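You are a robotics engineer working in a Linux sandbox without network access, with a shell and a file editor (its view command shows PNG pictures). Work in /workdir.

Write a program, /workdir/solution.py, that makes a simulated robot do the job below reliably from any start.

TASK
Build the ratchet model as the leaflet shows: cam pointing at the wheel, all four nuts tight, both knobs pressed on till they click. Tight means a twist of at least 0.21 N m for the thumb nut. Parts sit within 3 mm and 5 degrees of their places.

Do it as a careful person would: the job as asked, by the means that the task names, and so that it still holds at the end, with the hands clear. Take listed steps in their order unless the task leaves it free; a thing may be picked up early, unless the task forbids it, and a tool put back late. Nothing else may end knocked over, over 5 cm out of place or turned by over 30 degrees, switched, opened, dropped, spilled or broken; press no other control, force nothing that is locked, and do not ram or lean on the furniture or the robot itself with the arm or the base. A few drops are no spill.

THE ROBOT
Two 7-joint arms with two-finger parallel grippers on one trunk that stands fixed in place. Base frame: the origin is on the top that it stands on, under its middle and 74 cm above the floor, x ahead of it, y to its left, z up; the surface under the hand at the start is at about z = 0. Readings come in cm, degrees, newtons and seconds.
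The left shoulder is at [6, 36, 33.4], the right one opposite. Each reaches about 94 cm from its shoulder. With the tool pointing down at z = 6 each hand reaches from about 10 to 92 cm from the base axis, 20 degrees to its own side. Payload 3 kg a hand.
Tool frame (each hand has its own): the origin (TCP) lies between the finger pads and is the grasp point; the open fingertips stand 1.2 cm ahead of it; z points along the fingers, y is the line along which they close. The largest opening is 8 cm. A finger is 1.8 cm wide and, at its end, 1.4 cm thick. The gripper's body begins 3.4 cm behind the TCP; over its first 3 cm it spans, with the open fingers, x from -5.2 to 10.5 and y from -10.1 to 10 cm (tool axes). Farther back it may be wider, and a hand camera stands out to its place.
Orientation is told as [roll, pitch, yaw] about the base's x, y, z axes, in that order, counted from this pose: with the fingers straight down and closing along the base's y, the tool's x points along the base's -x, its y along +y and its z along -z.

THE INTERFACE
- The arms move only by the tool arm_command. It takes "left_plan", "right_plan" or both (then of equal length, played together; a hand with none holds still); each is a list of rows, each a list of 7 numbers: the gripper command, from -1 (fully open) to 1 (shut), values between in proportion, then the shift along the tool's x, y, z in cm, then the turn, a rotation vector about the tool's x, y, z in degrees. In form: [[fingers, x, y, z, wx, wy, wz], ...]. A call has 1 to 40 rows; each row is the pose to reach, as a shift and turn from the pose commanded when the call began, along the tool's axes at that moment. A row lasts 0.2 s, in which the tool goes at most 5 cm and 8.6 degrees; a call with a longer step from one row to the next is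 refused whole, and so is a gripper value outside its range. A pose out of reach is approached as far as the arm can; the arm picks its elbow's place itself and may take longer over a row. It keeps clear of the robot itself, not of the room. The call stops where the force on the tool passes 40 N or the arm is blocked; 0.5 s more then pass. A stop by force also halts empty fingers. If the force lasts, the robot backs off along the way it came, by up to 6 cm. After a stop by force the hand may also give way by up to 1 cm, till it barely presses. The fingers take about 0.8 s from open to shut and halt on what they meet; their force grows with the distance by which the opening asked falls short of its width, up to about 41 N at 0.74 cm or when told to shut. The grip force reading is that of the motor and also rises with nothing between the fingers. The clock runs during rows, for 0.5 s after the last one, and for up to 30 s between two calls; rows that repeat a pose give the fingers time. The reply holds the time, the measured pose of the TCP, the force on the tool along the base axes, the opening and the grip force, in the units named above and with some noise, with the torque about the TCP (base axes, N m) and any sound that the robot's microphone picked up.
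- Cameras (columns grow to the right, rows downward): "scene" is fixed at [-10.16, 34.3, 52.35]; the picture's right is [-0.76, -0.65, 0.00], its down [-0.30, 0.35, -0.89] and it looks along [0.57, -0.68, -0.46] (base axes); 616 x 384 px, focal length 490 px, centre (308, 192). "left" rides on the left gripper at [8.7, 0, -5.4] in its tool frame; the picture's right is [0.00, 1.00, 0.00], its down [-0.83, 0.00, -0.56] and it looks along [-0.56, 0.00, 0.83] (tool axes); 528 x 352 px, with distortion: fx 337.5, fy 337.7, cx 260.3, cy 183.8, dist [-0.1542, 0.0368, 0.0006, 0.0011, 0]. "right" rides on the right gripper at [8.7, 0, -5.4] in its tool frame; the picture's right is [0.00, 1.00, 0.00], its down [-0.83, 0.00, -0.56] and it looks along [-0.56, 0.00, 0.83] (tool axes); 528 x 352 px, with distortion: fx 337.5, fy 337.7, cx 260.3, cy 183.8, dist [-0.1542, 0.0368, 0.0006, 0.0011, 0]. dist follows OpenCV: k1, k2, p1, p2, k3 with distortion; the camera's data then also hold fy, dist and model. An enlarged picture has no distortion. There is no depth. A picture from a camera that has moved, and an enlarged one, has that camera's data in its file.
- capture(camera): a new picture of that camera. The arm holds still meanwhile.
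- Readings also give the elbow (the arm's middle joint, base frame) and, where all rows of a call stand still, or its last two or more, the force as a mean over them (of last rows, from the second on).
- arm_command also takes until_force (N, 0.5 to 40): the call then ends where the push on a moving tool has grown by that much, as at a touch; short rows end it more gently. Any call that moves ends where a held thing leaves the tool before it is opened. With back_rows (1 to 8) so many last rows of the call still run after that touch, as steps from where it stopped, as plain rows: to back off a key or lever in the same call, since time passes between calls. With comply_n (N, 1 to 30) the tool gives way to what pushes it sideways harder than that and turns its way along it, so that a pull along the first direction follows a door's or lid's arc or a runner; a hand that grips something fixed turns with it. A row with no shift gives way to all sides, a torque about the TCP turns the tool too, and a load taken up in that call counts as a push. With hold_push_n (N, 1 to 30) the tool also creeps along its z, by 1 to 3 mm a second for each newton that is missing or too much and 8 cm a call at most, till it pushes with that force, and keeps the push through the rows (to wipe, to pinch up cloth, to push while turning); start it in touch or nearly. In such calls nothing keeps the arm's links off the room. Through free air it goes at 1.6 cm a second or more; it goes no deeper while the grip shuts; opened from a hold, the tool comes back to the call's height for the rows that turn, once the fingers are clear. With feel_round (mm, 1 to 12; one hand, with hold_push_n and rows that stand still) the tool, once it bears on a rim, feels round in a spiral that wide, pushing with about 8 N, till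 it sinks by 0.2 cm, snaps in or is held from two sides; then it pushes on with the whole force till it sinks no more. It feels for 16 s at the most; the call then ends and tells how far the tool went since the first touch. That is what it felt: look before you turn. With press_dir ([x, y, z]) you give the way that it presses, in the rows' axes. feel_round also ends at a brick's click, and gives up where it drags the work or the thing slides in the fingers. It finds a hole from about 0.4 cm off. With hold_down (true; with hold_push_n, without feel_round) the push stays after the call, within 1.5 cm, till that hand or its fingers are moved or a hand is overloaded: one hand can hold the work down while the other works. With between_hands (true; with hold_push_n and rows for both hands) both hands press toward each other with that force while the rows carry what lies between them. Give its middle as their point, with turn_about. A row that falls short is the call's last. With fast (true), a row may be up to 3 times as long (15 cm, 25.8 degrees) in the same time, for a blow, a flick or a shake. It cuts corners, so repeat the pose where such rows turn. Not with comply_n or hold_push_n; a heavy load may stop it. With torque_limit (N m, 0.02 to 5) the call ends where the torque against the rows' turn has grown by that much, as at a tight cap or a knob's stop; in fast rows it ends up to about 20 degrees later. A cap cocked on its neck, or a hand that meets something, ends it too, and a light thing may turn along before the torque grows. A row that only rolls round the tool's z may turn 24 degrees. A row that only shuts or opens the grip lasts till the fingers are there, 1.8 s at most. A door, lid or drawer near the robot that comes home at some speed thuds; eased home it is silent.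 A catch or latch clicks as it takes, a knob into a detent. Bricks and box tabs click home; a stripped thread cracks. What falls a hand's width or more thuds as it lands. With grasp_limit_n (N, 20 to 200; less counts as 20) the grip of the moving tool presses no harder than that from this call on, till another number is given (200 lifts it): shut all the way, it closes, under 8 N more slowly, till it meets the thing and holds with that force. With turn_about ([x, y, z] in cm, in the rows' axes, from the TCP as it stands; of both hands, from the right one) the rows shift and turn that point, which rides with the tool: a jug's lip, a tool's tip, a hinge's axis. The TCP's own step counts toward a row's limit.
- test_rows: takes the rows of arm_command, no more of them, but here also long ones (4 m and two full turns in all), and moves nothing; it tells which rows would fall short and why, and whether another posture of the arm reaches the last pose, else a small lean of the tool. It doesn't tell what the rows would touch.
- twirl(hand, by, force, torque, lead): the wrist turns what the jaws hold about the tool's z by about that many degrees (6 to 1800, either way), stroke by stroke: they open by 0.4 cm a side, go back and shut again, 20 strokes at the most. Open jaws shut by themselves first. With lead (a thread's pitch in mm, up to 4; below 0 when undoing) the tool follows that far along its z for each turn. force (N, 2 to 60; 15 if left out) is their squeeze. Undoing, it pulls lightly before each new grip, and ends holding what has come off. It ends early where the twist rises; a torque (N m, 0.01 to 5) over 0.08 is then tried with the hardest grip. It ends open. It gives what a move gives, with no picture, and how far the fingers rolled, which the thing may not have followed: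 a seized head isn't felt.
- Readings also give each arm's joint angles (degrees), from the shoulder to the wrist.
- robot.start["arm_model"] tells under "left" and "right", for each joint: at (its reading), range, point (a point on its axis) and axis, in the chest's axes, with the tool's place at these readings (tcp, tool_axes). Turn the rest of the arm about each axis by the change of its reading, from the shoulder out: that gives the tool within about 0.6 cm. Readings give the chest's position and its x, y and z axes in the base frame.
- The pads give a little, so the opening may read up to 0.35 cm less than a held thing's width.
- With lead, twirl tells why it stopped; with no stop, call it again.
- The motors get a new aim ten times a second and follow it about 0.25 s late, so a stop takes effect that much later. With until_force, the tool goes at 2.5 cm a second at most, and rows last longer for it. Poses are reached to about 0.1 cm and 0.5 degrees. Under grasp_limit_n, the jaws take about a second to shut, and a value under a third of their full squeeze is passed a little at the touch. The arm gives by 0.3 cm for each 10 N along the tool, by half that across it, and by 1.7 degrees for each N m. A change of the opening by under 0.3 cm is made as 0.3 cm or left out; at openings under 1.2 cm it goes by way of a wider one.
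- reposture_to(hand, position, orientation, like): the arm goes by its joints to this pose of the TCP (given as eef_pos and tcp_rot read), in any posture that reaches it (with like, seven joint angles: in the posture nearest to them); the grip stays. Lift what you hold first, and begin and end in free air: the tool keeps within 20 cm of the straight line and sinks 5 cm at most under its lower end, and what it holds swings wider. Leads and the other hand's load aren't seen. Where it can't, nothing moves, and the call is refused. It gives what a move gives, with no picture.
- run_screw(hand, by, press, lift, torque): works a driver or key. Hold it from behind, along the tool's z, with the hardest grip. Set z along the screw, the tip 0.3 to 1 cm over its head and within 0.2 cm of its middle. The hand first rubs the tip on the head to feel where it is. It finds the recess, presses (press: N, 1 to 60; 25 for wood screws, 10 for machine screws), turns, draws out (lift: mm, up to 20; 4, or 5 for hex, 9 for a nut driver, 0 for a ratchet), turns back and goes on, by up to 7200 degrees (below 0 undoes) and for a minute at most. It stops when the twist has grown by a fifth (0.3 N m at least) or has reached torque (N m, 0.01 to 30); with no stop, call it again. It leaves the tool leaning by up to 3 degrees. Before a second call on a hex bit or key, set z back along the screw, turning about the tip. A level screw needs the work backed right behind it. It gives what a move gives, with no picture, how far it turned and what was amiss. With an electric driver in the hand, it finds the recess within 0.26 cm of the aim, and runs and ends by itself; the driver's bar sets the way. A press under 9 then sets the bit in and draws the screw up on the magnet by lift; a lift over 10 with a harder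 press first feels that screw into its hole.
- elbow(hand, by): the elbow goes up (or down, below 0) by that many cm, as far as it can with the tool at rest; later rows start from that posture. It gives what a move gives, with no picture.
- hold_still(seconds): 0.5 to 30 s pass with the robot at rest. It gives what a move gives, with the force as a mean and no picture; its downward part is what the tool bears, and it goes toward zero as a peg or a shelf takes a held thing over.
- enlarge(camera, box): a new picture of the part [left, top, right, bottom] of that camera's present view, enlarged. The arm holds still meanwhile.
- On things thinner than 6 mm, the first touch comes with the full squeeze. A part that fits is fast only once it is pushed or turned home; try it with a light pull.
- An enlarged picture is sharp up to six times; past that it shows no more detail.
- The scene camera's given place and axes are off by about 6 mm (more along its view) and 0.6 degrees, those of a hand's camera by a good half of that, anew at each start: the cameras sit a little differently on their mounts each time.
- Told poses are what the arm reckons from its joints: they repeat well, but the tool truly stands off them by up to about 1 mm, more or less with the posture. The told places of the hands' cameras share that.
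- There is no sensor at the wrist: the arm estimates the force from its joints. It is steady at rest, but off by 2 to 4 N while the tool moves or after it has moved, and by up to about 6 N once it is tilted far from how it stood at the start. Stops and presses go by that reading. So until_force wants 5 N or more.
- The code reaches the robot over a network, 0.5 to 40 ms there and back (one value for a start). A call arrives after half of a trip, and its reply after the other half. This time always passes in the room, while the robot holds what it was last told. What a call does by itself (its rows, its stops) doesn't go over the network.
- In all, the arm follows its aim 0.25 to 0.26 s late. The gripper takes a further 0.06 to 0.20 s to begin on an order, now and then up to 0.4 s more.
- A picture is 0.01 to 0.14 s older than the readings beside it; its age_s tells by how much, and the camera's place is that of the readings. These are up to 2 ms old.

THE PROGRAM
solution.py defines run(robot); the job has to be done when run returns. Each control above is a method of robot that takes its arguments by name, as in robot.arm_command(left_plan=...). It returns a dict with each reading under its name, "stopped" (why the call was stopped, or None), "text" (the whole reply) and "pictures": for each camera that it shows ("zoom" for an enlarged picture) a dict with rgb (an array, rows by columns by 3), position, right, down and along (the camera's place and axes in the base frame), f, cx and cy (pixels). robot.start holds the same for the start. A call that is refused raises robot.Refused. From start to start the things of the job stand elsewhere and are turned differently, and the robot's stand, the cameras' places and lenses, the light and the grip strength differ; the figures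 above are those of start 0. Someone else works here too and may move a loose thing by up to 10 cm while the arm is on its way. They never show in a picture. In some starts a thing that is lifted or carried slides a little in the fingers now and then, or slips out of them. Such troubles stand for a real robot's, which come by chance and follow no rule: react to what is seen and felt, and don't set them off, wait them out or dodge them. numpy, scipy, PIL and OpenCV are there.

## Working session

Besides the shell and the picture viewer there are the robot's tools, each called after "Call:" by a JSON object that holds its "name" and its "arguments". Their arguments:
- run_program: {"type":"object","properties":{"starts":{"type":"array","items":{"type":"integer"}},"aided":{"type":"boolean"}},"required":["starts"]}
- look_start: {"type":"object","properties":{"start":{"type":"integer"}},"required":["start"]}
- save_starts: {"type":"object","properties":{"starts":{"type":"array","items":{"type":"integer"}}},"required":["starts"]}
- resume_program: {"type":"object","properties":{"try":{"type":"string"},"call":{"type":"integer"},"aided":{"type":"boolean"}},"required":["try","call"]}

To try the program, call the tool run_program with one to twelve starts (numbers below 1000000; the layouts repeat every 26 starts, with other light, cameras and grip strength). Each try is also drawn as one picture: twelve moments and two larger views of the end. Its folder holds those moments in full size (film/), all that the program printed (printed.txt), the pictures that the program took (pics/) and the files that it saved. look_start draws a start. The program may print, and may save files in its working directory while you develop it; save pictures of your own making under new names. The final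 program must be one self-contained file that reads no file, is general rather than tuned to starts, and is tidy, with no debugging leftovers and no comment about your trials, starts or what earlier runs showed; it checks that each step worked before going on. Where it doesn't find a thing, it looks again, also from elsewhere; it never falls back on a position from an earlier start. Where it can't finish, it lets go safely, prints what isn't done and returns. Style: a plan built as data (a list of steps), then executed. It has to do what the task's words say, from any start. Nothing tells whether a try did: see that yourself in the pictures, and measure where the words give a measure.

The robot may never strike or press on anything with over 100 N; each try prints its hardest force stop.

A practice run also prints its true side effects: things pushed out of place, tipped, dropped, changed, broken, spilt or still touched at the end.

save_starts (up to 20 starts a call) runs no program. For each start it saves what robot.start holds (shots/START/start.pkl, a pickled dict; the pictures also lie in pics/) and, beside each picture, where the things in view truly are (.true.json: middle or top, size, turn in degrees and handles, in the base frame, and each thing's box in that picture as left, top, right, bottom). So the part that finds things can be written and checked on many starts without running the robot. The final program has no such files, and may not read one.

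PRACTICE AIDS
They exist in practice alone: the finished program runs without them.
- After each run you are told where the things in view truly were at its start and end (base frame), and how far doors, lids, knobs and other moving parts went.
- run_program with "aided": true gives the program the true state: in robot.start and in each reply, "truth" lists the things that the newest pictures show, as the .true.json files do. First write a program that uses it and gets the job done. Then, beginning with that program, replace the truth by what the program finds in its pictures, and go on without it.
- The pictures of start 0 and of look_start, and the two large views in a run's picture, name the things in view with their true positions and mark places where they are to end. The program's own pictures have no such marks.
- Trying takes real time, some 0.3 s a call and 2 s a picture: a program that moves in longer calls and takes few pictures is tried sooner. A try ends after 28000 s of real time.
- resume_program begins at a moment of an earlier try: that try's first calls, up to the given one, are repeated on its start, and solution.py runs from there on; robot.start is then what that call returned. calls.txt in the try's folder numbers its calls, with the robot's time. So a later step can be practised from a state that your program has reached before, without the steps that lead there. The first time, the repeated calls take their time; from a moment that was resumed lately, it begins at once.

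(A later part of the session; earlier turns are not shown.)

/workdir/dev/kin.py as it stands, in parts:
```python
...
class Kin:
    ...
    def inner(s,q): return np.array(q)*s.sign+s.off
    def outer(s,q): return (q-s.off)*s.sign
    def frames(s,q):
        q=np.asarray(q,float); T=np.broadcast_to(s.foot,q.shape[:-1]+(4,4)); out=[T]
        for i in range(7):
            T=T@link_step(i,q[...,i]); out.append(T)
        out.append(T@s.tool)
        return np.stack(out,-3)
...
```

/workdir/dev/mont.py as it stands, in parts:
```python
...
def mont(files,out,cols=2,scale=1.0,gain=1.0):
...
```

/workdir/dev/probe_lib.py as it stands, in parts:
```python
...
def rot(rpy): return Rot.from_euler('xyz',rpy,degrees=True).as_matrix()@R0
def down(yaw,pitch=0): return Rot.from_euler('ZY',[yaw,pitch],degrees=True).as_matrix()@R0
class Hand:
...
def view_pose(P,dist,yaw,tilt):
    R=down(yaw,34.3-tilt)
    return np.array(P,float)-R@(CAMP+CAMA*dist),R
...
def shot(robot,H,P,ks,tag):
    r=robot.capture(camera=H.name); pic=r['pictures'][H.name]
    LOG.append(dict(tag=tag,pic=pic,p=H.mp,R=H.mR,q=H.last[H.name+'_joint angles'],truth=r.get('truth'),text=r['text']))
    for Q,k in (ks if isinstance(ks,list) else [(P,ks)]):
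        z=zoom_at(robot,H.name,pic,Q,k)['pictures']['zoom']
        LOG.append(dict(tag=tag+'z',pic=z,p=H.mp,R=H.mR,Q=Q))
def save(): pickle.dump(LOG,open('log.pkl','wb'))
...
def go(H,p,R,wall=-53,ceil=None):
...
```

View /workdir/v/a.png

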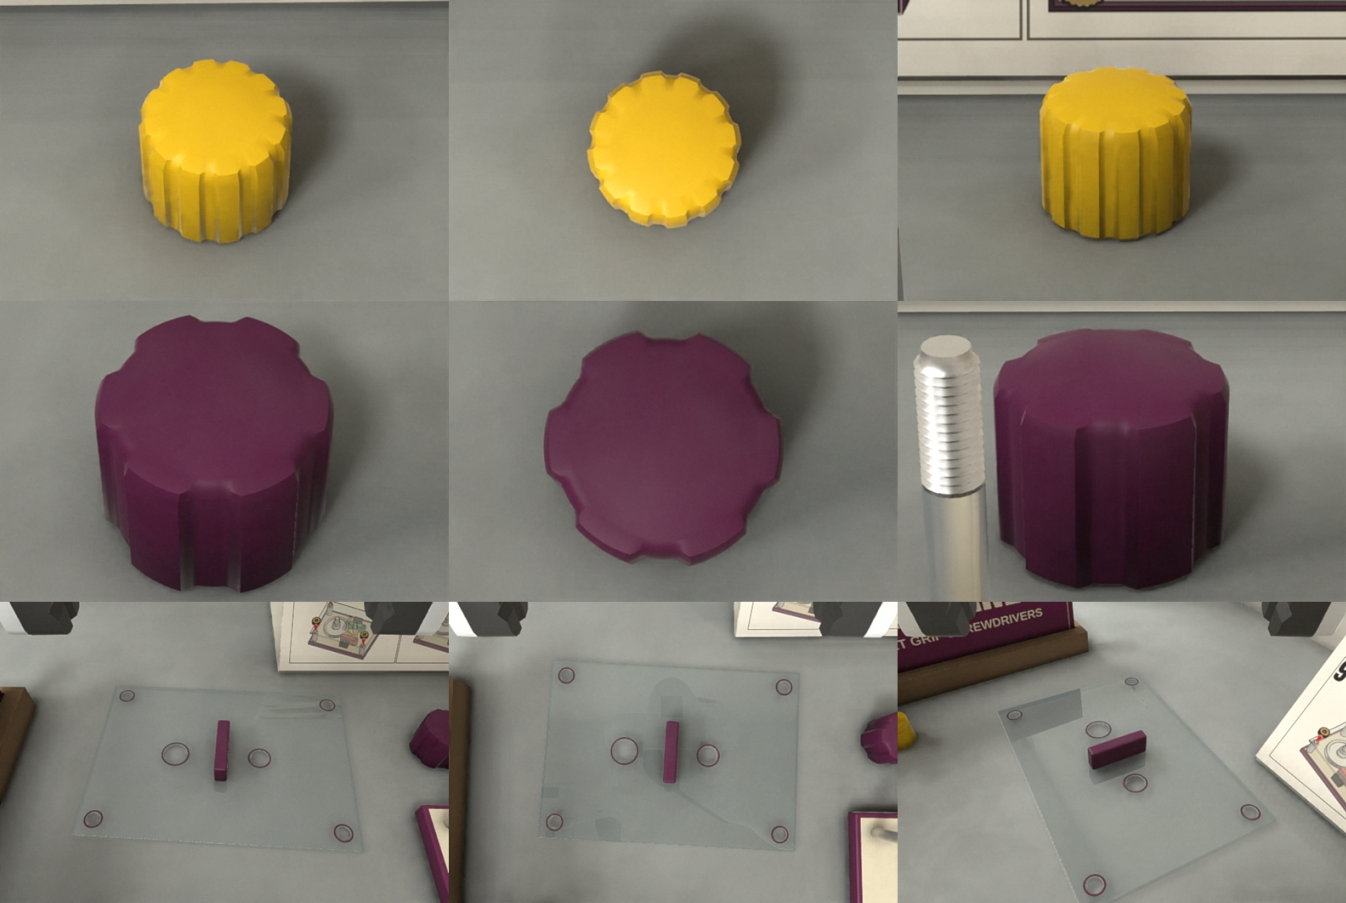

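View /workdir/v/b.png

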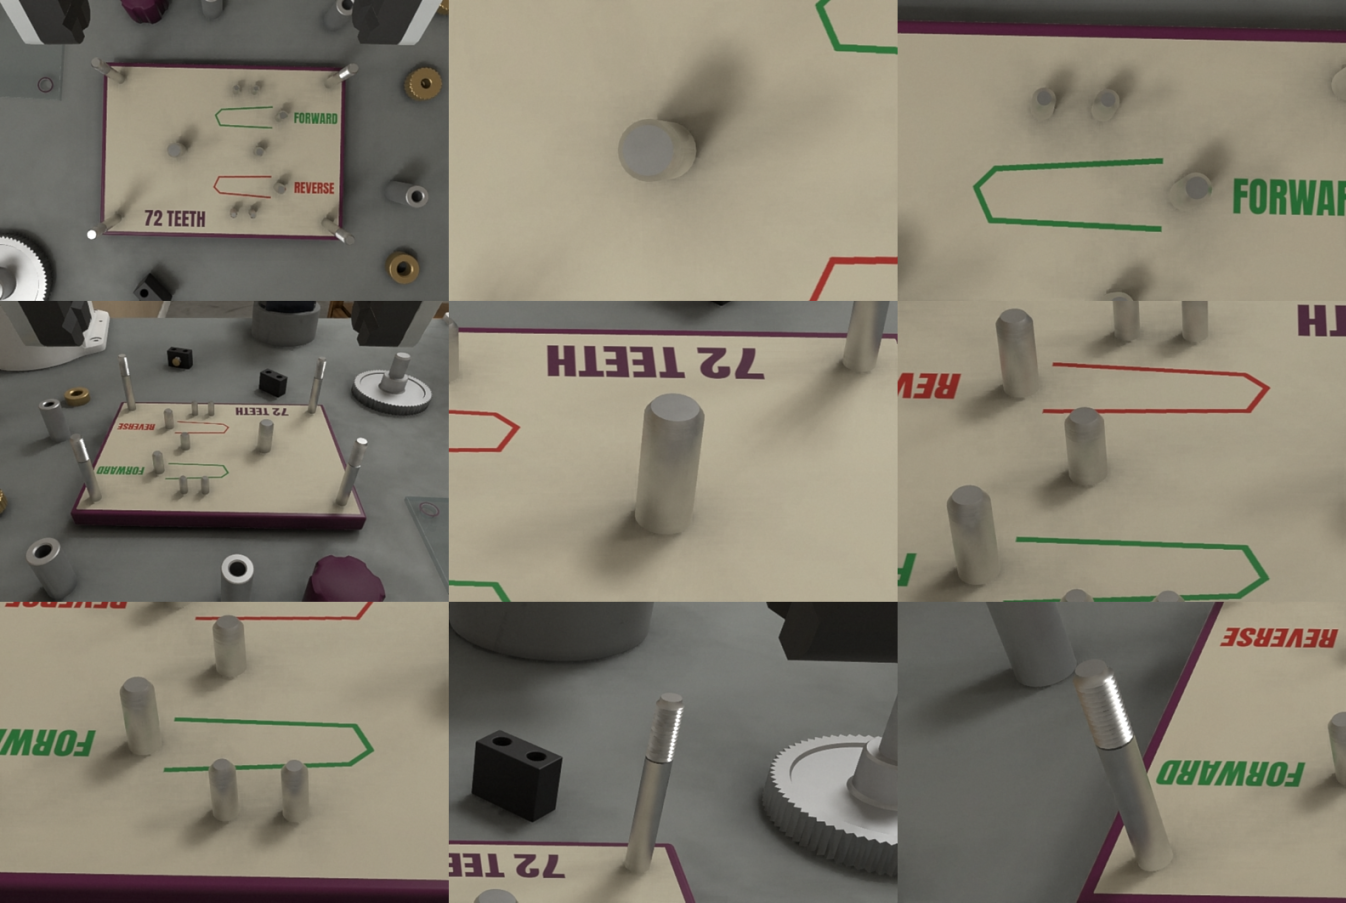

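```bash
cd /workdir; cat > dev/fit0.py <<'E'
import numpy as np,cv2,pickle
from scipy.spatial.transform import Rotation as Rot
from scipy.ndimage import map_coordinates
np.set_printoptions(precision=3,suppress=True,linewidth=160)
def rz(a):
    c,s=np.cos(np.radians(a)),np.sin(np.radians(a)); return np.array([[c,-s,0],[s,c,0],[0,0,1.]])
def cam(pic,d):
    R=np.stack([pic['right'],pic['down'],pic['along']],1); R=Rot.from_matrix(R).as_matrix()
    return pic['position']+R@d[:3], R@Rot.from_rotvec(d[3:6],degrees=True).as_matrix()
def proj(pic,d,P,off=-0.5,fs=1):
    c,R=cam(pic,d); X=(P-c)@R
    return X[...,:2]/X[...,2:]*pic['f']*fs+[pic['cx']+off,pic['cy']+off]
def hit(pic,d,uv,z,off=-0.5):
    c,R=cam(pic,d); uv=np.array(uv,float)
    r=np.concatenate([(uv-[pic['cx']+off,pic['cy']+off])/pic['f'],np.ones(uv.shape[:-1]+(1,))],-1)@R.T
    return c+r*((z-c[2])/r[...,2:])
def search(img,uv,n,w,sign=0):
    s=np.arange(-w-1,w+1.01,0.5); t=np.stack([-n[:,1],n[:,0]],1)
    P=uv[:,None,None]+s[None,:,None,None]*n[:,None,None]+np.array([-1.5,0,1.5])[None,None,:,None]*t[:,None,None]
    v=np.stack([map_coordinates(img[...,k],[P[...,1],P[...,0]],order=1,cval=np.nan) for k in range(3)],-1).mean(2)
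    g=v[:,4:]-v[:,:-4]; m=np.linalg.norm(g,axis=-1) if not sign else sign*g.mean(-1)
    bad=np.isnan(m).any(1); m=np.nan_to_num(m); i=m[:,1:-1].argmax(1)+1; r=np.arange(len(i))
    a,b,c=m[r,i-1],m[r,i],m[r,i+1]; o=np.clip(0.5*(a-c)/np.minimum(a-2*b+c,-1e-6),-1,1)
    return s[2:-2][i]+o*0.5,np.where(bad,0,b)
def rect(a,b,z,n=40):
    t=np.linspace(-.85,.85,n); P=[];T=[]
    for k,(u,v) in enumerate((((a,0),(0,b)),((0,b),(-a,0)),((-a,0),(0,-b)),((0,-b),(a,0)))):
        P.append(np.c_[np.array(u)+t[:,None]*v,np.full(n,z)]); T.append(np.tile(np.r_[v,0]/np.hypot(*v),(n,1)))
    return np.vstack(P),np.vstack(T)
def solve(pics,model,x,free,widths,sign=0,thr=10,verbose=True):
    """model(x,k)->uv,uv2"""
    x=np.array(x,float); imgs=[cv2.GaussianBlur(p['rgb'].astype('f4'),(0,0),0.7) for p in pics]
    for w in widths:
        obs=[]
        for k,im in enumerate(imgs):
            uv,uv2=model(x,k); t=uv2-uv; t/=np.linalg.norm(t,axis=1)[:,None]; n=np.stack([-t[:,1],t[:,0]],1)
            o,m=search(im,uv,n,w,sign); obs.append((uv+o[:,None]*n,n,m>thr))
        def res(x): return np.concatenate([((model(x,k)[0]-o)*n).sum(1)[ok] for k,(o,n,ok) in enumerate(obs)])
        for it in range(6):
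            r=res(x); J=np.stack([(res(x+1e-4*np.eye(len(x))[i])-r)/1e-4 for i in free],1)
            s=max(1.5*np.median(abs(r)),.15); W=1/(1+(r/(2*s))**2)**2
            x[free]-=np.linalg.solve(J.T@(J*W[:,None])+1e-6*np.eye(len(free)),J.T@(W*r))
    if verbose: print('n',len(r),'med',np.median(abs(r)).round(3))
    return x
E
cat > dev/t_cal.py <<'E'
import sys;sys.path.insert(0,'dev')
from fit0 import *
L=pickle.load(open('runs/007_start7/log.pkl','rb'))
Z=[e for e in L if e['tag']=='basez']
pics=[Z[9*i]['pic'] for i in range(9)]
for i in range(9):
    e=Z[9*i]; p=e['pic']; print(e['R'].T@(p['position']-e['p']), e['R'].T@p['along'],p['f'],p['cx'],p['cy'])
def model(x,k,pics=pics):
    P,T=rect(x[10],x[11],0); R=rz(x[9])@Rot.from_rotvec([x[14],x[15],0],degrees=True).as_matrix(); P=P@R.T+x[6:9]; T=T@R.T
    return proj(pics[k],x[:6],P,x[12],x[13]),proj(pics[k],x[:6],P+.01*T,x[12],x[13])
x=[0,0,0,0,0,0,30.5,-10,1.3,-91,10.2,7.2,-.5,1,0,0]
x=solve(pics,model,x,list(range(12)),[12,8,4,2,2],sign=-1); print(x)
x2=solve(pics,model,x,list(range(12))+[13],[2,2],sign=-1); print(x2)
x3=solve(pics,model,x,list(range(12))+[14,15],[2,2],sign=-1); print(x3)
for k in range(9):
    y=solve([pics[k]],lambda x,_:model(x,k),x,[6,7,8,9],[2,2],sign=-1,verbose=False); y2=solve([pics[k]],lambda x,_:model(x,k),x,[6,7,8,9,14,15],[2,2],sign=-1,verbose=False); print((y-x)[6:10],(y2-x)[[6,7,8,9,14,15]])
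np.save('dev/cal007.npy',x)
for s in range(8):
    d=pickle.load(open(f'shots/{s}/start.pkl','rb'))
    from probe_lib import rot
    for h in ('right','left'):
        R=rot(d[h+'_tcp_rot']); p=d['pictures'][h]; print(s,h,R.T@(p['position']-d[h+'_eef_pos']),R.T@p['along'],R.T@p['right'])
E
python3 dev/t_cal.py
```

```text
[ 8.649 -0.058 -5.29 ] [-0.563  0.002  0.826] 402.8 265.2 177.7
[ 8.63  -0.034 -5.322] [-0.563  0.001  0.827] 402.8 265.2 177.7
[ 8.681 -0.063 -5.29 ] [-0.564  0.001  0.826] 402.8 265.2 177.7
[ 8.717 -0.056 -5.294] [-0.564  0.001  0.826] 402.0 265.9 175.6
[ 8.676 -0.009 -5.277] [-0.563 -0.     0.826] 402.9 263.7 178.3
[ 8.718  0.032 -5.295] [-0.562  0.     0.827] 403.0 265.2 177.0
[ 8.699  0.04  -5.32 ] [-0.562 -0.     0.827] 402.0 265.8 177.0
[ 8.725  0.074 -5.306] [-0.561 -0.     0.828] 402.0 265.8 176.3
[ 8.745 -0.068 -5.311] [-0.565  0.001  0.825] 402.5 268.1 180.4
n 1402 med 0.197
[ -0.055  -0.242   0.021  -0.276  -0.107  -0.085  30.389 -10.146   1.378 -91.144  10.189   7.169  -0.5     1.      0.      0.   ]
n 1402 med 0.203
[ -0.056  -0.239   0.058  -0.27   -0.106  -0.086  30.389 -10.145   1.382 -91.142  10.193   7.172  -0.5     0.998   0.      0.   ]
n 1402 med 0.206
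[ -0.281  -0.318   0.845  -0.428   0.338  -0.645  30.391 -10.15    1.365 -90.444   9.91    6.977  -0.5     1.     -0.175   0.127]
[ 0.031 -0.001  0.012  0.032] [ 0.037  0.011  0.003 -0.026  0.122 -0.149]
[-0.112  0.074  0.027  0.005] [-0.117  0.079  0.028  0.002  0.187 -0.061]
[ 0.006 -0.011 -0.017 -0.012] [ 0.002 -0.012 -0.006 -0.032  0.059 -0.107]
[ 0.001  0.008 -0.03  -0.008] [ 0.005  0.01  -0.034  0.008 -0.106  0.032]
[ 0.001  0.001  0.029 -0.013] [ 0.    -0.004  0.023 -0.017  0.015  0.102]
[-0.017  0.005  0.01   0.037] [-0.02   0.007 -0.     0.055 -0.192 -0.011]
[ 0.014  0.015 -0.006  0.003] [ 0.009  0.021 -0.015  0.04  -0.1   -0.075]
[-0.012 -0.004 -0.004  0.065] [-0.021 -0.004 -0.011  0.061 -0.06  -0.006]
[-0.094  0.023 -0.052 -0.239] [-0.078  0.03  -0.059 -0.141 -0.309  0.008]
0 right [ 8.67 -0.07 -5.28] [-0.563 -0.001  0.826] [0.    1.    0.002]
0 left [ 8.581 -0.045 -5.425] [-0.562 -0.002  0.827] [-0.001  1.     0.002]
1 right [ 8.61   0.045 -5.25 ] [-0.562 -0.001  0.827] [-0.001  1.     0.001]
1 left [ 8.68   0.07  -5.455] [-0.562 -0.001  0.827] [-0.     1.     0.002]
2 right [ 8.6   0.02 -5.32] [-0.562  0.     0.827] [-0.  1. -0.]
2 left [ 8.669  0.049 -5.425] [-0.562 -0.     0.827] [0. 1. 0.]
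3 right [ 8.64  0.06 -5.27] [-0.563  0.     0.826] [0.001 1.    0.   ]
3 left [ 8.78   0.03  -5.455] [-0.563  0.001  0.826] [ 0.001  1.    -0.001]
4 right [ 8.6   0.   -5.28] [-0.562  0.001  0.827] [-0.001  1.    -0.001]
4 left [ 8.659  0.085 -5.425] [-0.562  0.     0.827] [-0.  1. -0.]
5 right [ 8.74  0.02 -5.31] [-0.562  0.001  0.827] [0.001 1.    0.   ]
5 left [ 8.69 -0.06 -5.43] [-0.562  0.001  0.827] [ 0.  1. -0.]
6 right [ 8.66   0.065 -5.28 ] [-0.562 -0.001  0.827] [-0.001  1.     0.   ]
6 left [ 8.74   0.06  -5.455] [-0.561  0.001  0.828] [-0.001  1.    -0.001]
7 right [ 8.629 -0.049 -5.335] [-0.562  0.001  0.827] [ 0.001  1.    -0.001]
7 left [ 8.63 -0.01 -5.43] [-0.563  0.001  0.827] [ 0.001  1.    -0.001]
```

```bash
cd /workdir; cat > dev/t.py <<'E'
import sys;sys.path.insert(0,'dev')
from fit0 import *
from kin import *
K=Kin('right')
for run in ('007','009'):
    L=[e for e in pickle.load(open(f'runs/{run}_start7/log.pkl','rb')) if 'q' in e and e['tag']!='grip']
    A=np.vstack([np.hstack([e['R'],np.eye(3)]) for e in L]); b=np.concatenate([e['pic']['position']-e['p'] for e in L])
    x=np.linalg.lstsq(A,b,rcond=None)[0]; r=(b-A@x).reshape(-1,3); print(x,r.std(0))
    for e,ri in list(zip(L,r))[:14]:
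        F=K.frames(K.inner(e['q']))[8]
        Rc=np.stack([e['pic'][k] for k in ('right','down','along')],1)
        print(ri,e['R'].T@(e['pic']['position']-e['p']),'fk-tcp',F[:3,3]-e['p'],'rot',Rot.from_matrix(e['R'].T@Rc@np.array([[0,1,0],[-.8268,0,-.5625],[-.5625,0,.8268]])).as_rotvec(degrees=True),e['q'])
E
python3 dev/t.py
```

```text
[ 8.664 -0.004 -5.339  0.032 -0.058 -0.044] [0.02  0.014 0.015]
[-0.017  0.003 -0.005] [ 8.649 -0.058 -5.29 ] fk-tcp [-0.063 -0.022 -0.066] rot [-0.109 -0.035 -0.   ] [22.4, -39.7, 42.4, 168.3, 34.8, 49.2, 32.9]
[-0.013  0.028  0.011] [ 8.63  -0.034 -5.322] fk-tcp [-0.027  0.019  0.   ] rot [-0.006 -0.002 -0.095] [4.3, -1.3, 29.3, 136.6, 19.5, 75.1, 23.1]
[-0.002 -0.005 -0.005] [ 8.688 -0.07  -5.29 ] fk-tcp [ 0.031  0.003 -0.016] rot [-0.07  -0.089  0.003] [21.4, -45.0, 33.5, 173.9, 30.5, 50.3, -19.3]
[ 0.02   0.006 -0.001] [ 8.717 -0.056 -5.294] fk-tcp [-0.036 -0.034 -0.051] rot [-0.025 -0.084 -0.033] [20.4, -34.3, 19.4, 170.4, 15.3, 43.9, -64.7]
[-0.026  0.032 -0.008] [ 8.667 -0.009 -5.281] fk-tcp [-0.048 -0.008 -0.041] rot [ 0.031 -0.044 -0.04 ] [12.5, -15.6, 41.2, 147.4, -5.5, 63.6, -36.0]
[-0.019 -0.005 -0.   ] [ 8.718  0.032 -5.295] fk-tcp [-0.035 -0.006 -0.028] rot [ 0.017  0.01  -0.046] [20.7, -20.9, 14.6, 160.9, 7.7, 39.4, -106.7]
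[0.003 0.015 0.025] [ 8.699  0.04  -5.32 ] fk-tcp [-0.004 -0.053 -0.037] rot [ 0.051  0.048 -0.063] [28.0, -10.9, 10.9, 151.6, 3.0, 39.1, -143.7]
[ 0.017 -0.019 -0.004] [ 8.725  0.074 -5.306] fk-tcp [ 0.042 -0.034  0.015] rot [ 0.064  0.084 -0.091] [25.5, 5.2, 6.5, 135.2, 9.8, 53.4, -154.6]
[ 0.026 -0.014 -0.01 ] [ 8.754 -0.057 -5.315] fk-tcp [-0.02  -0.094 -0.037] rot [-0.004 -0.118 -0.055] [-42.7, -76.5, 73.0, 173.8, 87.3, 91.6, -131.2]
[ 0.007 -0.005 -0.012] [ 8.744 -0.041 -5.309] fk-tcp [0.008 0.017 0.   ] rot [ 0.015 -0.072 -0.063] [-43.7, -84.1, 75.2, 173.7, 90.0, 98.8, -128.6]
[-0.048 -0.01   0.009] [ 8.741  0.012 -5.329] fk-tcp [-0.054 -0.018 -0.005] rot [-0.023 -0.04   0.008] [-43.5, -84.8, 75.1, 173.8, 90.0, 99.5, -126.5]
[-0.026 -0.026 -0.018] [ 8.765 -0.014 -5.31 ] fk-tcp [ 0.015 -0.027 -0.009] rot [ 0.015 -0.071  0.001] [-43.3, -85.5, 75.3, 173.7, 90.0, 100.1, -124.0]
[-0.018 -0.026 -0.017] [ 8.564  0.015 -5.312] fk-tcp [-0.039 -0.001 -0.03 ] rot [-0.008  0.127 -0.003] [142.9, -26.4, -96.0, 133.0, -20.3, 31.7, -208.5]
[0.028 0.022 0.008] [ 8.598  0.034 -5.318] fk-tcp [ 0.061 -0.013  0.01 ] rot [-0.021  0.069 -0.012] [139.8, -51.2, -89.7, 133.2, -56.6, 44.7, -207.9]
[ 8.663 -0.003 -5.365  0.039 -0.05  -0.063] [0.016 0.019 0.013]
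[-0.011 -0.009 -0.005] [ 8.661  0.059 -5.294] fk-tcp [-0.023  0.008 -0.016] rot [0.022 0.074 0.043] [41.5, -17.0, -1.3, 162.2, -2.3, 50.4, -183.0]
[ 0.026  0.005 -0.007] [ 8.572 -0.048 -5.336] fk-tcp [-0.01   0.019 -0.027] rot [-0.03   0.027 -0.079] [7.2, -17.9, -5.0, 153.5, 0.1, 73.6, 3.0]
[-0.01   0.008  0.022] [ 8.634  0.027 -5.315] fk-tcp [0.015 0.05  0.037] rot [-0.004  0.065 -0.088] [-31.5, -72.9, 80.5, 162.0, 59.7, 73.7, 81.0]
[ 0.025 -0.018  0.006] [ 8.737  0.065 -5.321] fk-tcp [-0.013 -0.016 -0.051] rot [ 0.025  0.013 -0.036] [-10.5, -9.8, 13.0, 151.9, 3.2, 48.3, -180.1]
[-0.004  0.027  0.007] [ 8.627 -0.026 -5.31 ] fk-tcp [-0.026  0.039 -0.002] rot [-0.03   0.013 -0.021] [-4.5, -21.6, 2.9, 162.4, 1.8, 39.6, -3.1]
[-0.005 -0.019  0.016] [ 8.611 -0.072 -5.341] fk-tcp [-0.004 -0.041  0.006] rot [-0.089  0.005 -0.047] [-4.9, 10.2, 3.7, 120.4, -1.1, 78.8, -0.6]
[ 0.001  0.013 -0.005] [ 8.646  0.037 -5.29 ] fk-tcp [ 0.002 -0.008  0.007] rot [-0.016  0.05  -0.016] [107.4, 20.7, -86.2, 143.1, 9.0, 41.5, 103.3]
[-0.014 -0.017  0.017] [ 8.637 -0.069 -5.32 ] fk-tcp [ 0.008 -0.011  0.014] rot [-0.06  -0.035 -0.079] [147.2, 64.2, -112.5, 161.7, 60.7, 72.6, -15.0]
[ 0.01   0.003 -0.026] [ 8.577 -0.05  -5.312] fk-tcp [-0.001  0.032 -0.036] rot [-0.113 -0.002 -0.007] [67.8, 3.4, -49.6, 129.8, 11.2, 76.6, 12.1]
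[-0.031 -0.009 -0.007] [ 8.722 -0.04  -5.305] fk-tcp [0.015 0.023 0.039] rot [-0.042 -0.084 -0.039] [-47.3, -61.3, 65.0, 168.8, 71.5, 68.0, -100.7]
[ 0.005 -0.027  0.013] [ 8.645 -0.079 -5.301] fk-tcp [ 0.005 -0.008  0.014] rot [-0.092  0.055 -0.004] [3.5, -17.9, 64.0, 164.2, 150.3, -15.8, -84.1]
[-0.045  0.022  0.016] [ 8.646 -0.031 -5.321] fk-tcp [-0.015  0.064  0.028] rot [-0.087 -0.019 -0.025] [14.9, -8.9, -3.5, 144.8, 5.5, 73.0, 8.6]
[ 0.005  0.021 -0.012] [ 8.618 -0.032 -5.29 ] fk-tcp [ 0.017 -0.    -0.001] rot [-0.024 -0.039  0.028] [16.8, -18.8, 2.6, 160.0, 1.7, 38.9, 18.2]
[ 0.005  0.021 -0.014] [ 8.587 -0.032 -5.32 ] fk-tcp [-0.001 -0.009  0.005] rot [-0.003 -0.042 -0.081] [14.0, 11.5, -1.5, 118.7, 6.5, 78.7, 9.4]
```

```bash
cd /workdir; cat >> dev/fit0.py <<'E'
def circ(c,r,z,n=48,a0=0,a1=360):
    a=np.radians(np.linspace(a0,a1,n,endpoint=False)); return np.c_[c[0]+r*np.cos(a),c[1]+r*np.sin(a),np.full(n,z)],np.c_[-np.sin(a),np.cos(a),0*a]
def sil(c,r,z0,z1,eye,n=12):
    d=eye[:2]-np.array(c[:2]); b=np.arctan2(d[1],d[0]); w=np.arccos(min(r/np.hypot(*d),1)); P=[];T=[]
    for s in (1,-1):
        a=b+s*w; P.append(np.c_[np.full(n,c[0]+r*np.cos(a)),np.full(n,c[1]+r*np.sin(a)),np.linspace(z0,z1,n)]); T.append(np.tile([0,0,-s*1.],(n,1)))
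    return np.vstack(P),np.vstack(T)
def cat(*a): return np.vstack([x[0] for x in a]),np.vstack([x[1] for x in a])
def draw(pic,uv,gain=1.3,k=1):
    im=np.clip(pic['rgb'][:,:,::-1]*gain,0,255).astype('u1').copy()
    if k!=1: im=cv2.resize(im,None,fx=k,fy=k,interpolation=cv2.INTER_CUBIC); uv=(uv+.5)*k-.5
    for u,v in uv:
        if 0<=u<im.shape[1]-1 and 0<=v<im.shape[0]-1: im[int(round(v)),int(round(u))]=(255,0,255)
    return im
E
cat > dev/t.py <<'E'
import sys;sys.path.insert(0,'dev')
from fit0 import *; from mont import mont
L=pickle.load(open('runs/007_start7/log.pkl','rb'))
Z=[e['pic'] for e in L if e['tag']=='basez']
x=np.load('dev/cal007.npy'); d=x[:6]
poses=[]
for k in range(9):
    def model(y,j):
        P,T=rect(y[4],y[5],0); R=rz(y[3]); P=P@R.T+y[:3]; T=T@R.T
        return proj(Z[9*k+j],d,P),proj(Z[9*k+j],d,P+.01*T)
    y=solve(Z[9*k:9*k+9],model,np.r_[x[6:12]],[0,1,2,3,4,5],[3,2,2],sign=-1,verbose=False); print(y)
    y=solve(Z[9*k:9*k+9],model,np.r_[x[6:10],10.19,7.18],[0,1,2,3],[3,2,2],sign=-1,verbose=False)
    poses.append(y)
ims=[]
posts=[('main',1,[-3.6,0,.6,3,.4]),('cam',2,[3.2,0,.4,1.6,.27]),('pg',3,[5.1,3.1,.4,2,.27]),('pr',4,[5.1,-3.1,.4,2,.27]),('b1',3,[1.25,5.3,.3,1.5,.2]),('b2',3,[2.8,5.3,.3,1.5,.2]),('b3',4,[1.25,-5.3,.3,1.5,.2]),('b4',4,[2.8,-5.3,.3,1.5,.2]),('s1',5,[-9,-6,.4,5.9,.27]),('s2',6,[-9,6,.4,5.9,.27]),('s3',7,[9,-6,.4,5.9,.27]),('s4',8,[9,6,.4,5.9,.27])]
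for name,j,g in posts:
    V=[0,2,3,5,6,7,8]
    def model(p,i,part='all'):
        k=V[i]; y=poses[k]; R=rz(y[3]); pic=Z[9*k+j]; eye=(cam(pic,d)[0]-y[:3])@R
        a=np.degrees(np.arctan2(*(eye-[p[0],p[1],0])[1::-1]))
        P,T=cat(sil(p,p[2],.2,g[3]-(.3 if g[3]<5 else 2.2),eye),circ(p,p[2],0,16,a-70,a+70),circ(p,p[4],p[3],24)); P=P@R.T+y[:3]; T=T@R.T
        return proj(pic,d,P),proj(pic,d,P+.01*T)
    pics=[Z[9*k+j] for k in V]
    p=solve(pics,model,g,[0,1],[10,6,4],thr=4,verbose=False)
    p=solve(pics,model,p,[0,1,2,3,4],[5,3,3,2,2],thr=4,verbose=False); print(name,p)
    if name in('main','cam','pg','b1','s1','s4'): ims.append(draw(pics[5],model(p,5)[0]))
mont(ims,'v/a.png',3)
E
python3 dev/t.py
```

```text
[ 82.612 -10.397 -74.548 -91.093  41.652  29.376]
[ 30.292  -9.841 -74.633 -91.122  36.204  25.445]
[ 134.07    94.723 -214.288  -91.15    99.508   70.073]
[  25.384  370.246 -554.599  -91.144  240.122  168.705]
[  24.168  133.032 -787.226  -91.15   283.644  199.351]
[110.13  -87.88  163.12  -91.118 -56.747 -39.943]
[185.529  -8.767 224.504 -91.167 -82.341 -57.993]
[ 14.12  -10.206 -11.845 -91.114  17.302  12.22 ]
[  151.264 -2079.471  1462.698   -91.381  -867.191  -608.861]
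main [-3.845  0.004  0.607  2.8    0.487]
cam [3.017 0.006 0.406 1.489 0.287]
pg [4.833 3.037 0.404 1.893 0.287]
pr [ 4.83  -3.026  0.405  1.892  0.288]
b1 [1.003 5.258 0.303 1.489 0.184]
b2 [2.618 5.259 0.302 1.491 0.186]
b3 [ 0.997 -5.248  0.303  1.503  0.191]
b4 [ 2.611 -5.249  0.304  1.497  0.188]
s1 [-9.091 -6.056  0.403  5.731  0.303]
s2 [-9.087  6.065  0.404  5.722  0.306]
s3 [ 9.069 -6.057  0.403  5.728  0.304]
s4 [9.07  6.068 0.403 5.718 0.302]
```

View /workdir/v/a.png

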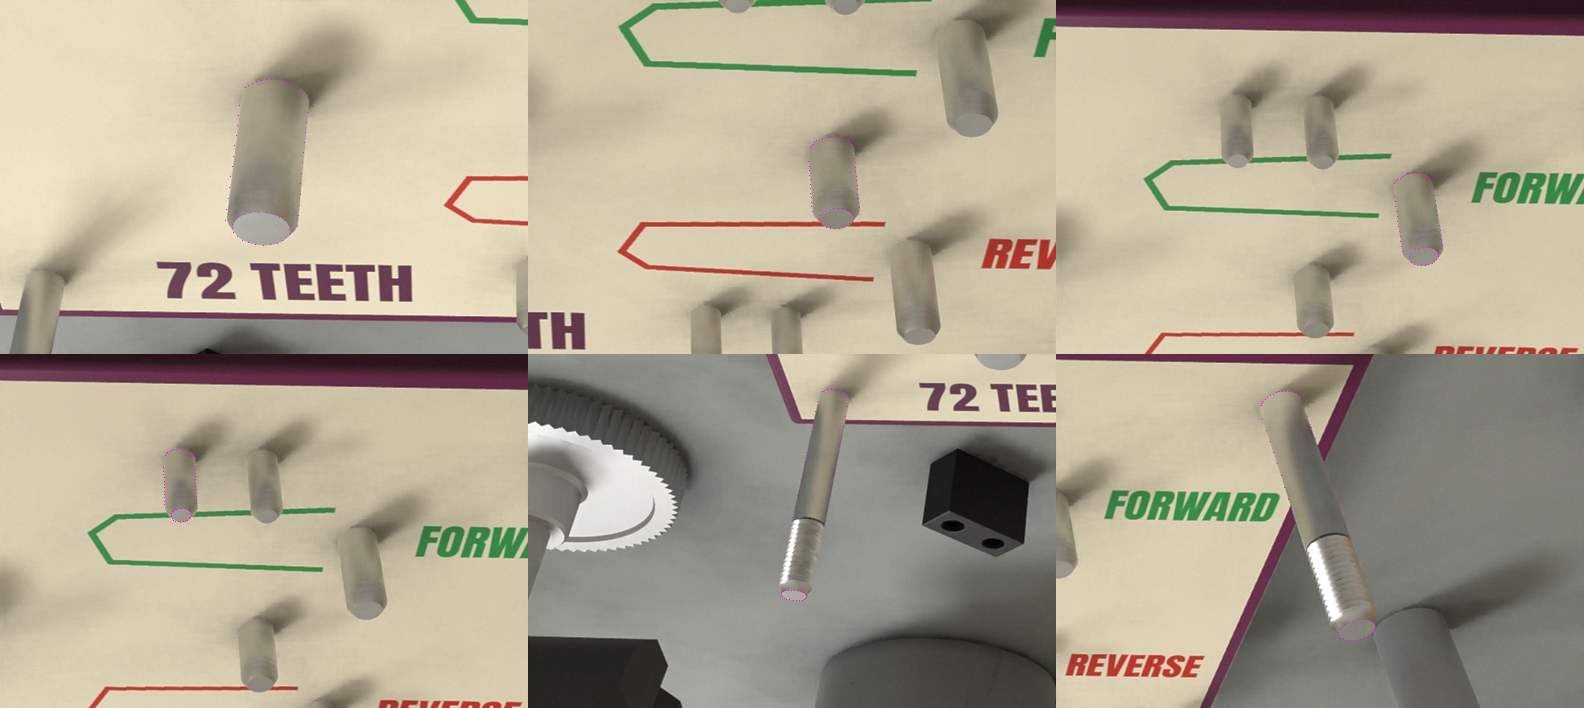

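```bash
cd /workdir; cat > dev/t_cal.py <<'E'
import sys;sys.path.insert(0,'dev')
from fit0 import *; from mont import mont
L=pickle.load(open('runs/007_start7/log.pkl','rb'))
Z=[e for e in L if e['tag']=='basez']
pics=[Z[9*i]['pic'] for i in range(9)]
def model(x,k,pics=pics):
    P,T=rect(x[10],x[11],0); R=rz(x[9])@Rot.from_rotvec([x[14],x[15],0],degrees=True).as_matrix(); P=P@R.T+x[6:9]; T=T@R.T
    return proj(pics[k],x[:6],P,x[12],x[13]),proj(pics[k],x[:6],P+.01*T,x[12],x[13])
x=[0,0,0,0,0,0,30.5,-10,1.6,-91,10.1,7.1,-.5,1,0,0]
x=solve(pics,model,x,list(range(10)),[12,8,4,2,2],sign=-1); print(x)
np.save('dev/cal007.npy',x)
for k in range(9):
    y=solve([pics[k]],lambda x,_:model(x,k),x,[6,7,8,9],[2,2],sign=-1,verbose=False); print((y-x)[6:10])
L=pickle.load(open('runs/009_start7/log.pkl','rb'))
G={}
for e in L:
    if e['tag'].endswith('z'): G.setdefault(e['tag'][:-1],[]).append(e['pic'])
def ortho(pic,c,yaw,z,half,k):
    u=np.arange(-half[0],half[0],1/k); v=np.arange(half[1],-half[1],-1/k); U,V=np.meshgrid(u,v)
    P=np.stack([U,V,0*U+z],-1)@rz(yaw).T+[c[0],c[1],0]; uv=proj(pic,x[:6],P).astype('f4')
    im=np.clip(cv2.remap(pic['rgb'][:,:,::-1],uv[...,0],uv[...,1],cv2.INTER_CUBIC)*1.4,0,255).astype('u1')
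    for a in np.arange(-10,10.1,.5):
        for b in np.arange(-10,10.1,.5): cv2.circle(im,(int(round((a+half[0])*k)),int(round((half[1]-b)*k))),2 if a==0 or b==0 else 1,(255,0,255) if a%1==0 and b%1==0 else (255,255,0),-1)
    return im
mont([ortho(G['green'][0],(32.1,-34.5),-17,2.2,(4,2),90),ortho(G['red'][1],(49.4,-37.2),-95,2.2,(4,2),90),ortho(G['block'][1],(17.6,-3.6),-136,2.2,(4,2),90),ortho(G['cam'][0],(27.6,26.4),-44,2.2,(4,2),90),ortho(G['cam'][1],(27.6,26.4),-44,2.2,(4,2),90),ortho(G['cover'][1],(43,14.5),-94,.4,(12,8),24)],'v/a.png',2)
E
python3 dev/t_cal.py
```

```text
n 1402 med 0.181
[ -0.105  -0.238   0.29   -0.273  -0.009  -0.209  30.39  -10.144   1.375 -90.991  10.1     7.1    -0.5     1.      0.      0.   ]
[ 0.031 -0.001  0.01   0.025]
[-0.111  0.079  0.031 -0.017]
[ 0.004 -0.009 -0.017 -0.019]
[ 0.     0.006 -0.025 -0.011]
[-0.001  0.001  0.034 -0.028]
[-0.013  0.007  0.     0.032]
[ 0.015  0.012 -0.007  0.007]
[-0.012 -0.002 -0.005  0.091]
[-0.09   0.025 -0.046 -0.235]
```

View /workdir/v/a.png

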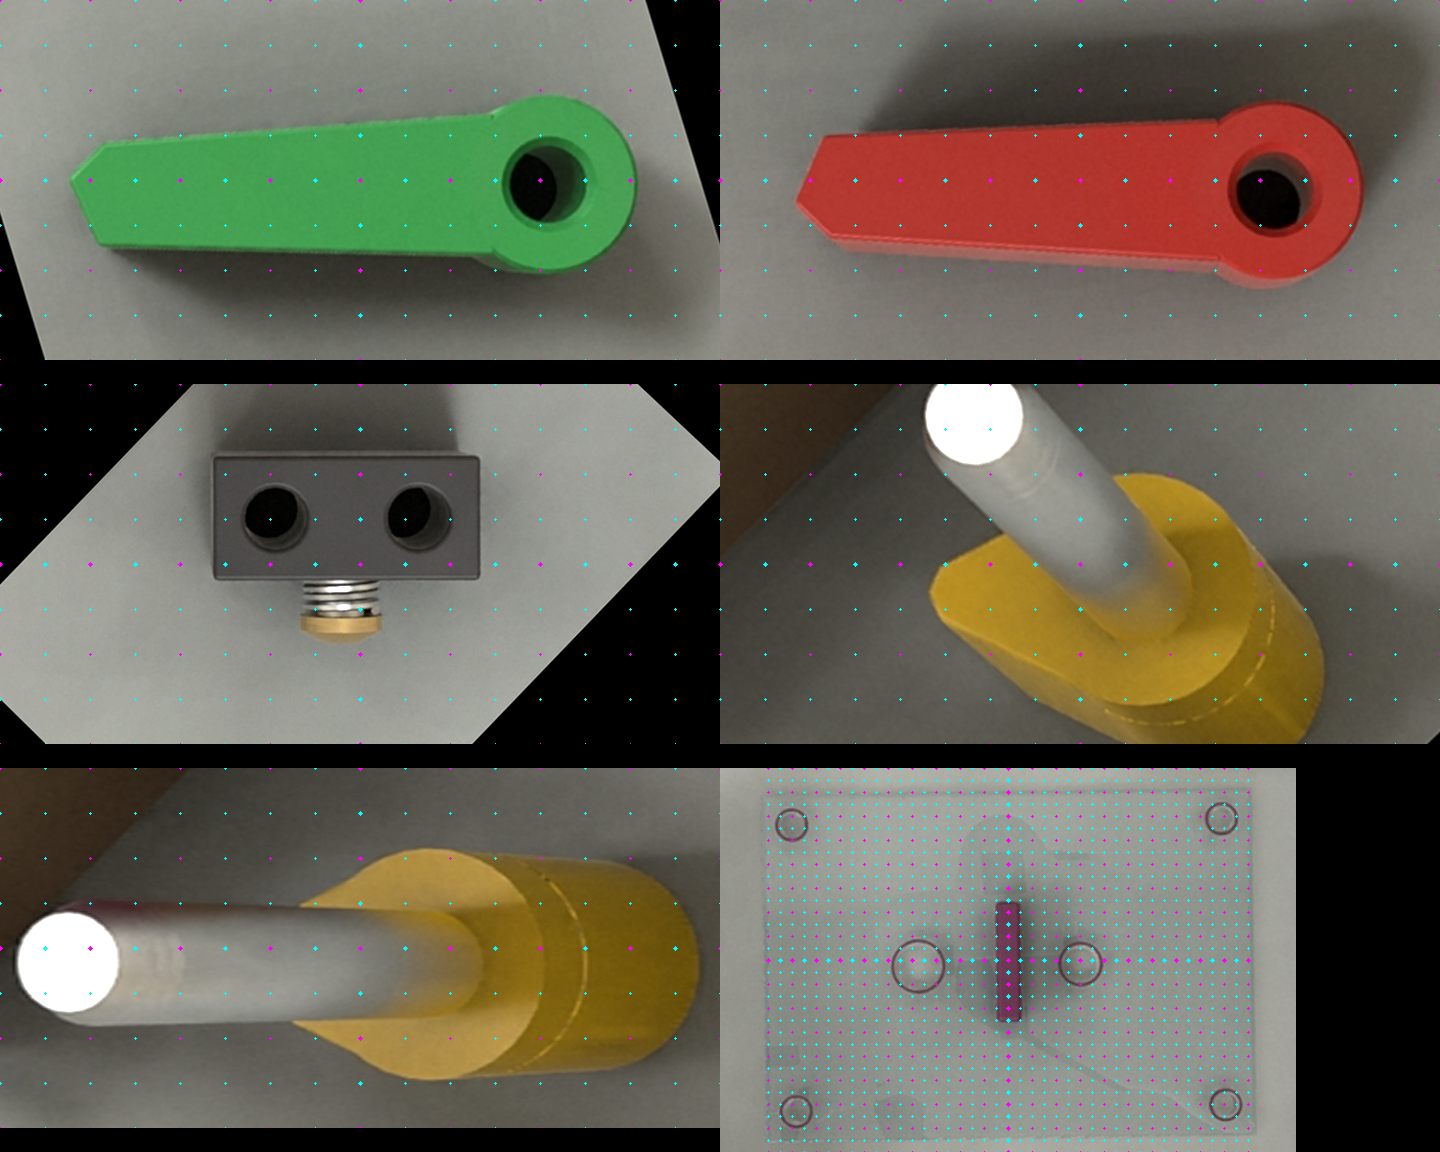

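```bash
cd /workdir; cat > dev/t.py <<'E'
import sys;sys.path.insert(0,'dev')
from kin import *; from scipy.spatial.transform import Rotation as Rot
np.set_printoptions(precision=1,suppress=True)
from probe_lib import down
K=Kin('right')
def follow(q,T,n=40):
    q=np.array(q,float);T0=K.frames(q)[8]; w=Rot.from_matrix(T[:3,:3]@T0[:3,:3].T).as_rotvec()
    for t in np.linspace(0,1,n+1)[1:]:
        for _ in range(2):
            F=K.frames(q); z=F[1:8,:3,2]; J=np.vstack([np.cross(z,F[8,:3,3]-F[1:8,:3,3]).T,z.T])
            e=np.r_[T0[:3,3]+t*(T[:3,3]-T0[:3,3])-F[8,:3,3],Rot.from_matrix(Rot.from_rotvec(w*t).as_matrix()@T0[:3,:3]@F[8,:3,:3].T).as_rotvec()]
            q+=np.degrees(np.linalg.pinv(J)@e)
    return q
for a,b in (([88.0, -22.7, -59.3, 153.2, -29.7, 43.1, 52.9],[96.4, -11.3, -68.3, 155.3, -21.5, 31.0, 46.6]),([22.4, -39.7, 42.4, 168.3, 34.8, 49.2, 32.9],[4.3, -1.3, 29.3, 136.6, 19.5, 75.1, 23.1]),([-12.27,-40.18,1.66,159.09,0.97,61.2,-11.7],[0.0, -19.9, 24.0, 143.0, 9.6, 55.8, 17.2]),([20.7, -20.9, 14.6, 160.9, 7.7, 39.4, -106.7],[28.0, -10.9, 10.9, 151.6, 3.0, 39.1, -143.7]),([21.4, -45.0, 33.5, 173.9, 30.5, 50.3, -19.3],[20.4, -34.3, 19.4, 170.4, 15.3, 43.9, -64.7])):
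    print(K.outer(follow(K.inner(a),K.frames(K.inner(b))[8])),b)
import pickle
seen={}
for e in pickle.load(open('runs/009_start7/log.pkl','rb')):
    for t in e.get('truth') or []: seen[(t['name'],tuple(t['centre']))]=t
for t in list(seen.values()):
    if not any(k in t['name'] for k in ('spacer','nut','pawl','block')): print(t)
E
python3 dev/t.py
cat dev/kin.py dev/probe_lib.py > solution.py; cat >> solution.py <<'E'
def run(robot):
    seen={}
    for x in (0,154,308,462):
        for y in (0,128,256):
            for t in robot.enlarge(camera='scene',box=[x,y,x+154,y+128])['truth']: seen[(t['name'],tuple(t['centre']))]=t
    for c in ('left','right'):
        for x in (0,264):
            for y in (0,176):
                for t in robot.enlarge(camera=c,box=[x,y,x+264,y+176])['truth']: seen[(t['name'],tuple(t['centre']))]=t
    json.dump(list(seen.values()),open('things.json','w'))
    if robot.start['right_eef_pos'][0]==37.73:
        H=Hand(robot,'right'); L=Hand(robot,'left')
        go(L,[35,40,42],down(0))
        for P,d,yaw,tilt in (([0,0,15],45,130,60),([0,0,15],48,175,65),([0,0,45],45,175,90),([0,0,45],45,130,90)):
            p,R=view_pose(P,d,yaw,tilt)
            if go(H,p,R): shot(robot,H,P,1,'mast')
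        save()
E
```

```text
[ 97.4 -11.8 -69.4 155.2 -22.4  31.2  47.3] [96.4, -11.3, -68.3, 155.3, -21.5, 31.0, 46.6]
[  3.8  -1.3  29.8 136.6  19.5  75.1  23.1] [4.3, -1.3, 29.3, 136.6, 19.5, 75.1, 23.1]
[ -0.8 -20.   24.8 143.   10.   55.9  16.9] [0.0, -19.9, 24.0, 143.0, 9.6, 55.8, 17.2]
[  27.4  -10.9   11.5  151.6    3.2   39.1 -143.8] [28.0, -10.9, 10.9, 151.6, 3.0, 39.1, -143.7]
[ 19.8 -34.4  20.2 170.4  15.9  44.  -65.2] [20.4, -34.3, 19.4, 170.4, 15.3, 43.9, -64.7]
{'name': 'ratchet model base', 'centre': [30.5, -10.0, 3.7], 'size': [21.0, 15.0, 7.3], 'yaw': -91.0, 'tilt': 0, 'foot_top_z': [0.0, 7.3]}
{'name': 'wide bronze bush', 'centre': [20.0, -26.0, 0.5], 'size': [2.6, 2.6, 1.0], 'yaw': 1.0, 'tilt': 0, 'foot_top_z': [0.0, 1.0]}
{'name': 'toothed ratchet wheel', 'centre': [18.9, 9.6, 2.5], 'size': [8.4, 8.4, 5.0], 'yaw': -116.0, 'tilt': 0, 'foot_top_z': [0.0, 5.0]}
{'name': 'yellow selector cam', 'centre': [27.6, 26.4, 2.9], 'size': [3.7, 2.6, 5.8], 'yaw': -44.0, 'tilt': 0, 'foot_top_z': [0.0, 5.8]}
{'name': 'clear model cover', 'centre': [43.0, 14.5, 1.2], 'size': [20.6, 14.6, 2.3], 'yaw': -94.0, 'tilt': 0, 'foot_top_z': [0.0, 2.3]}
```

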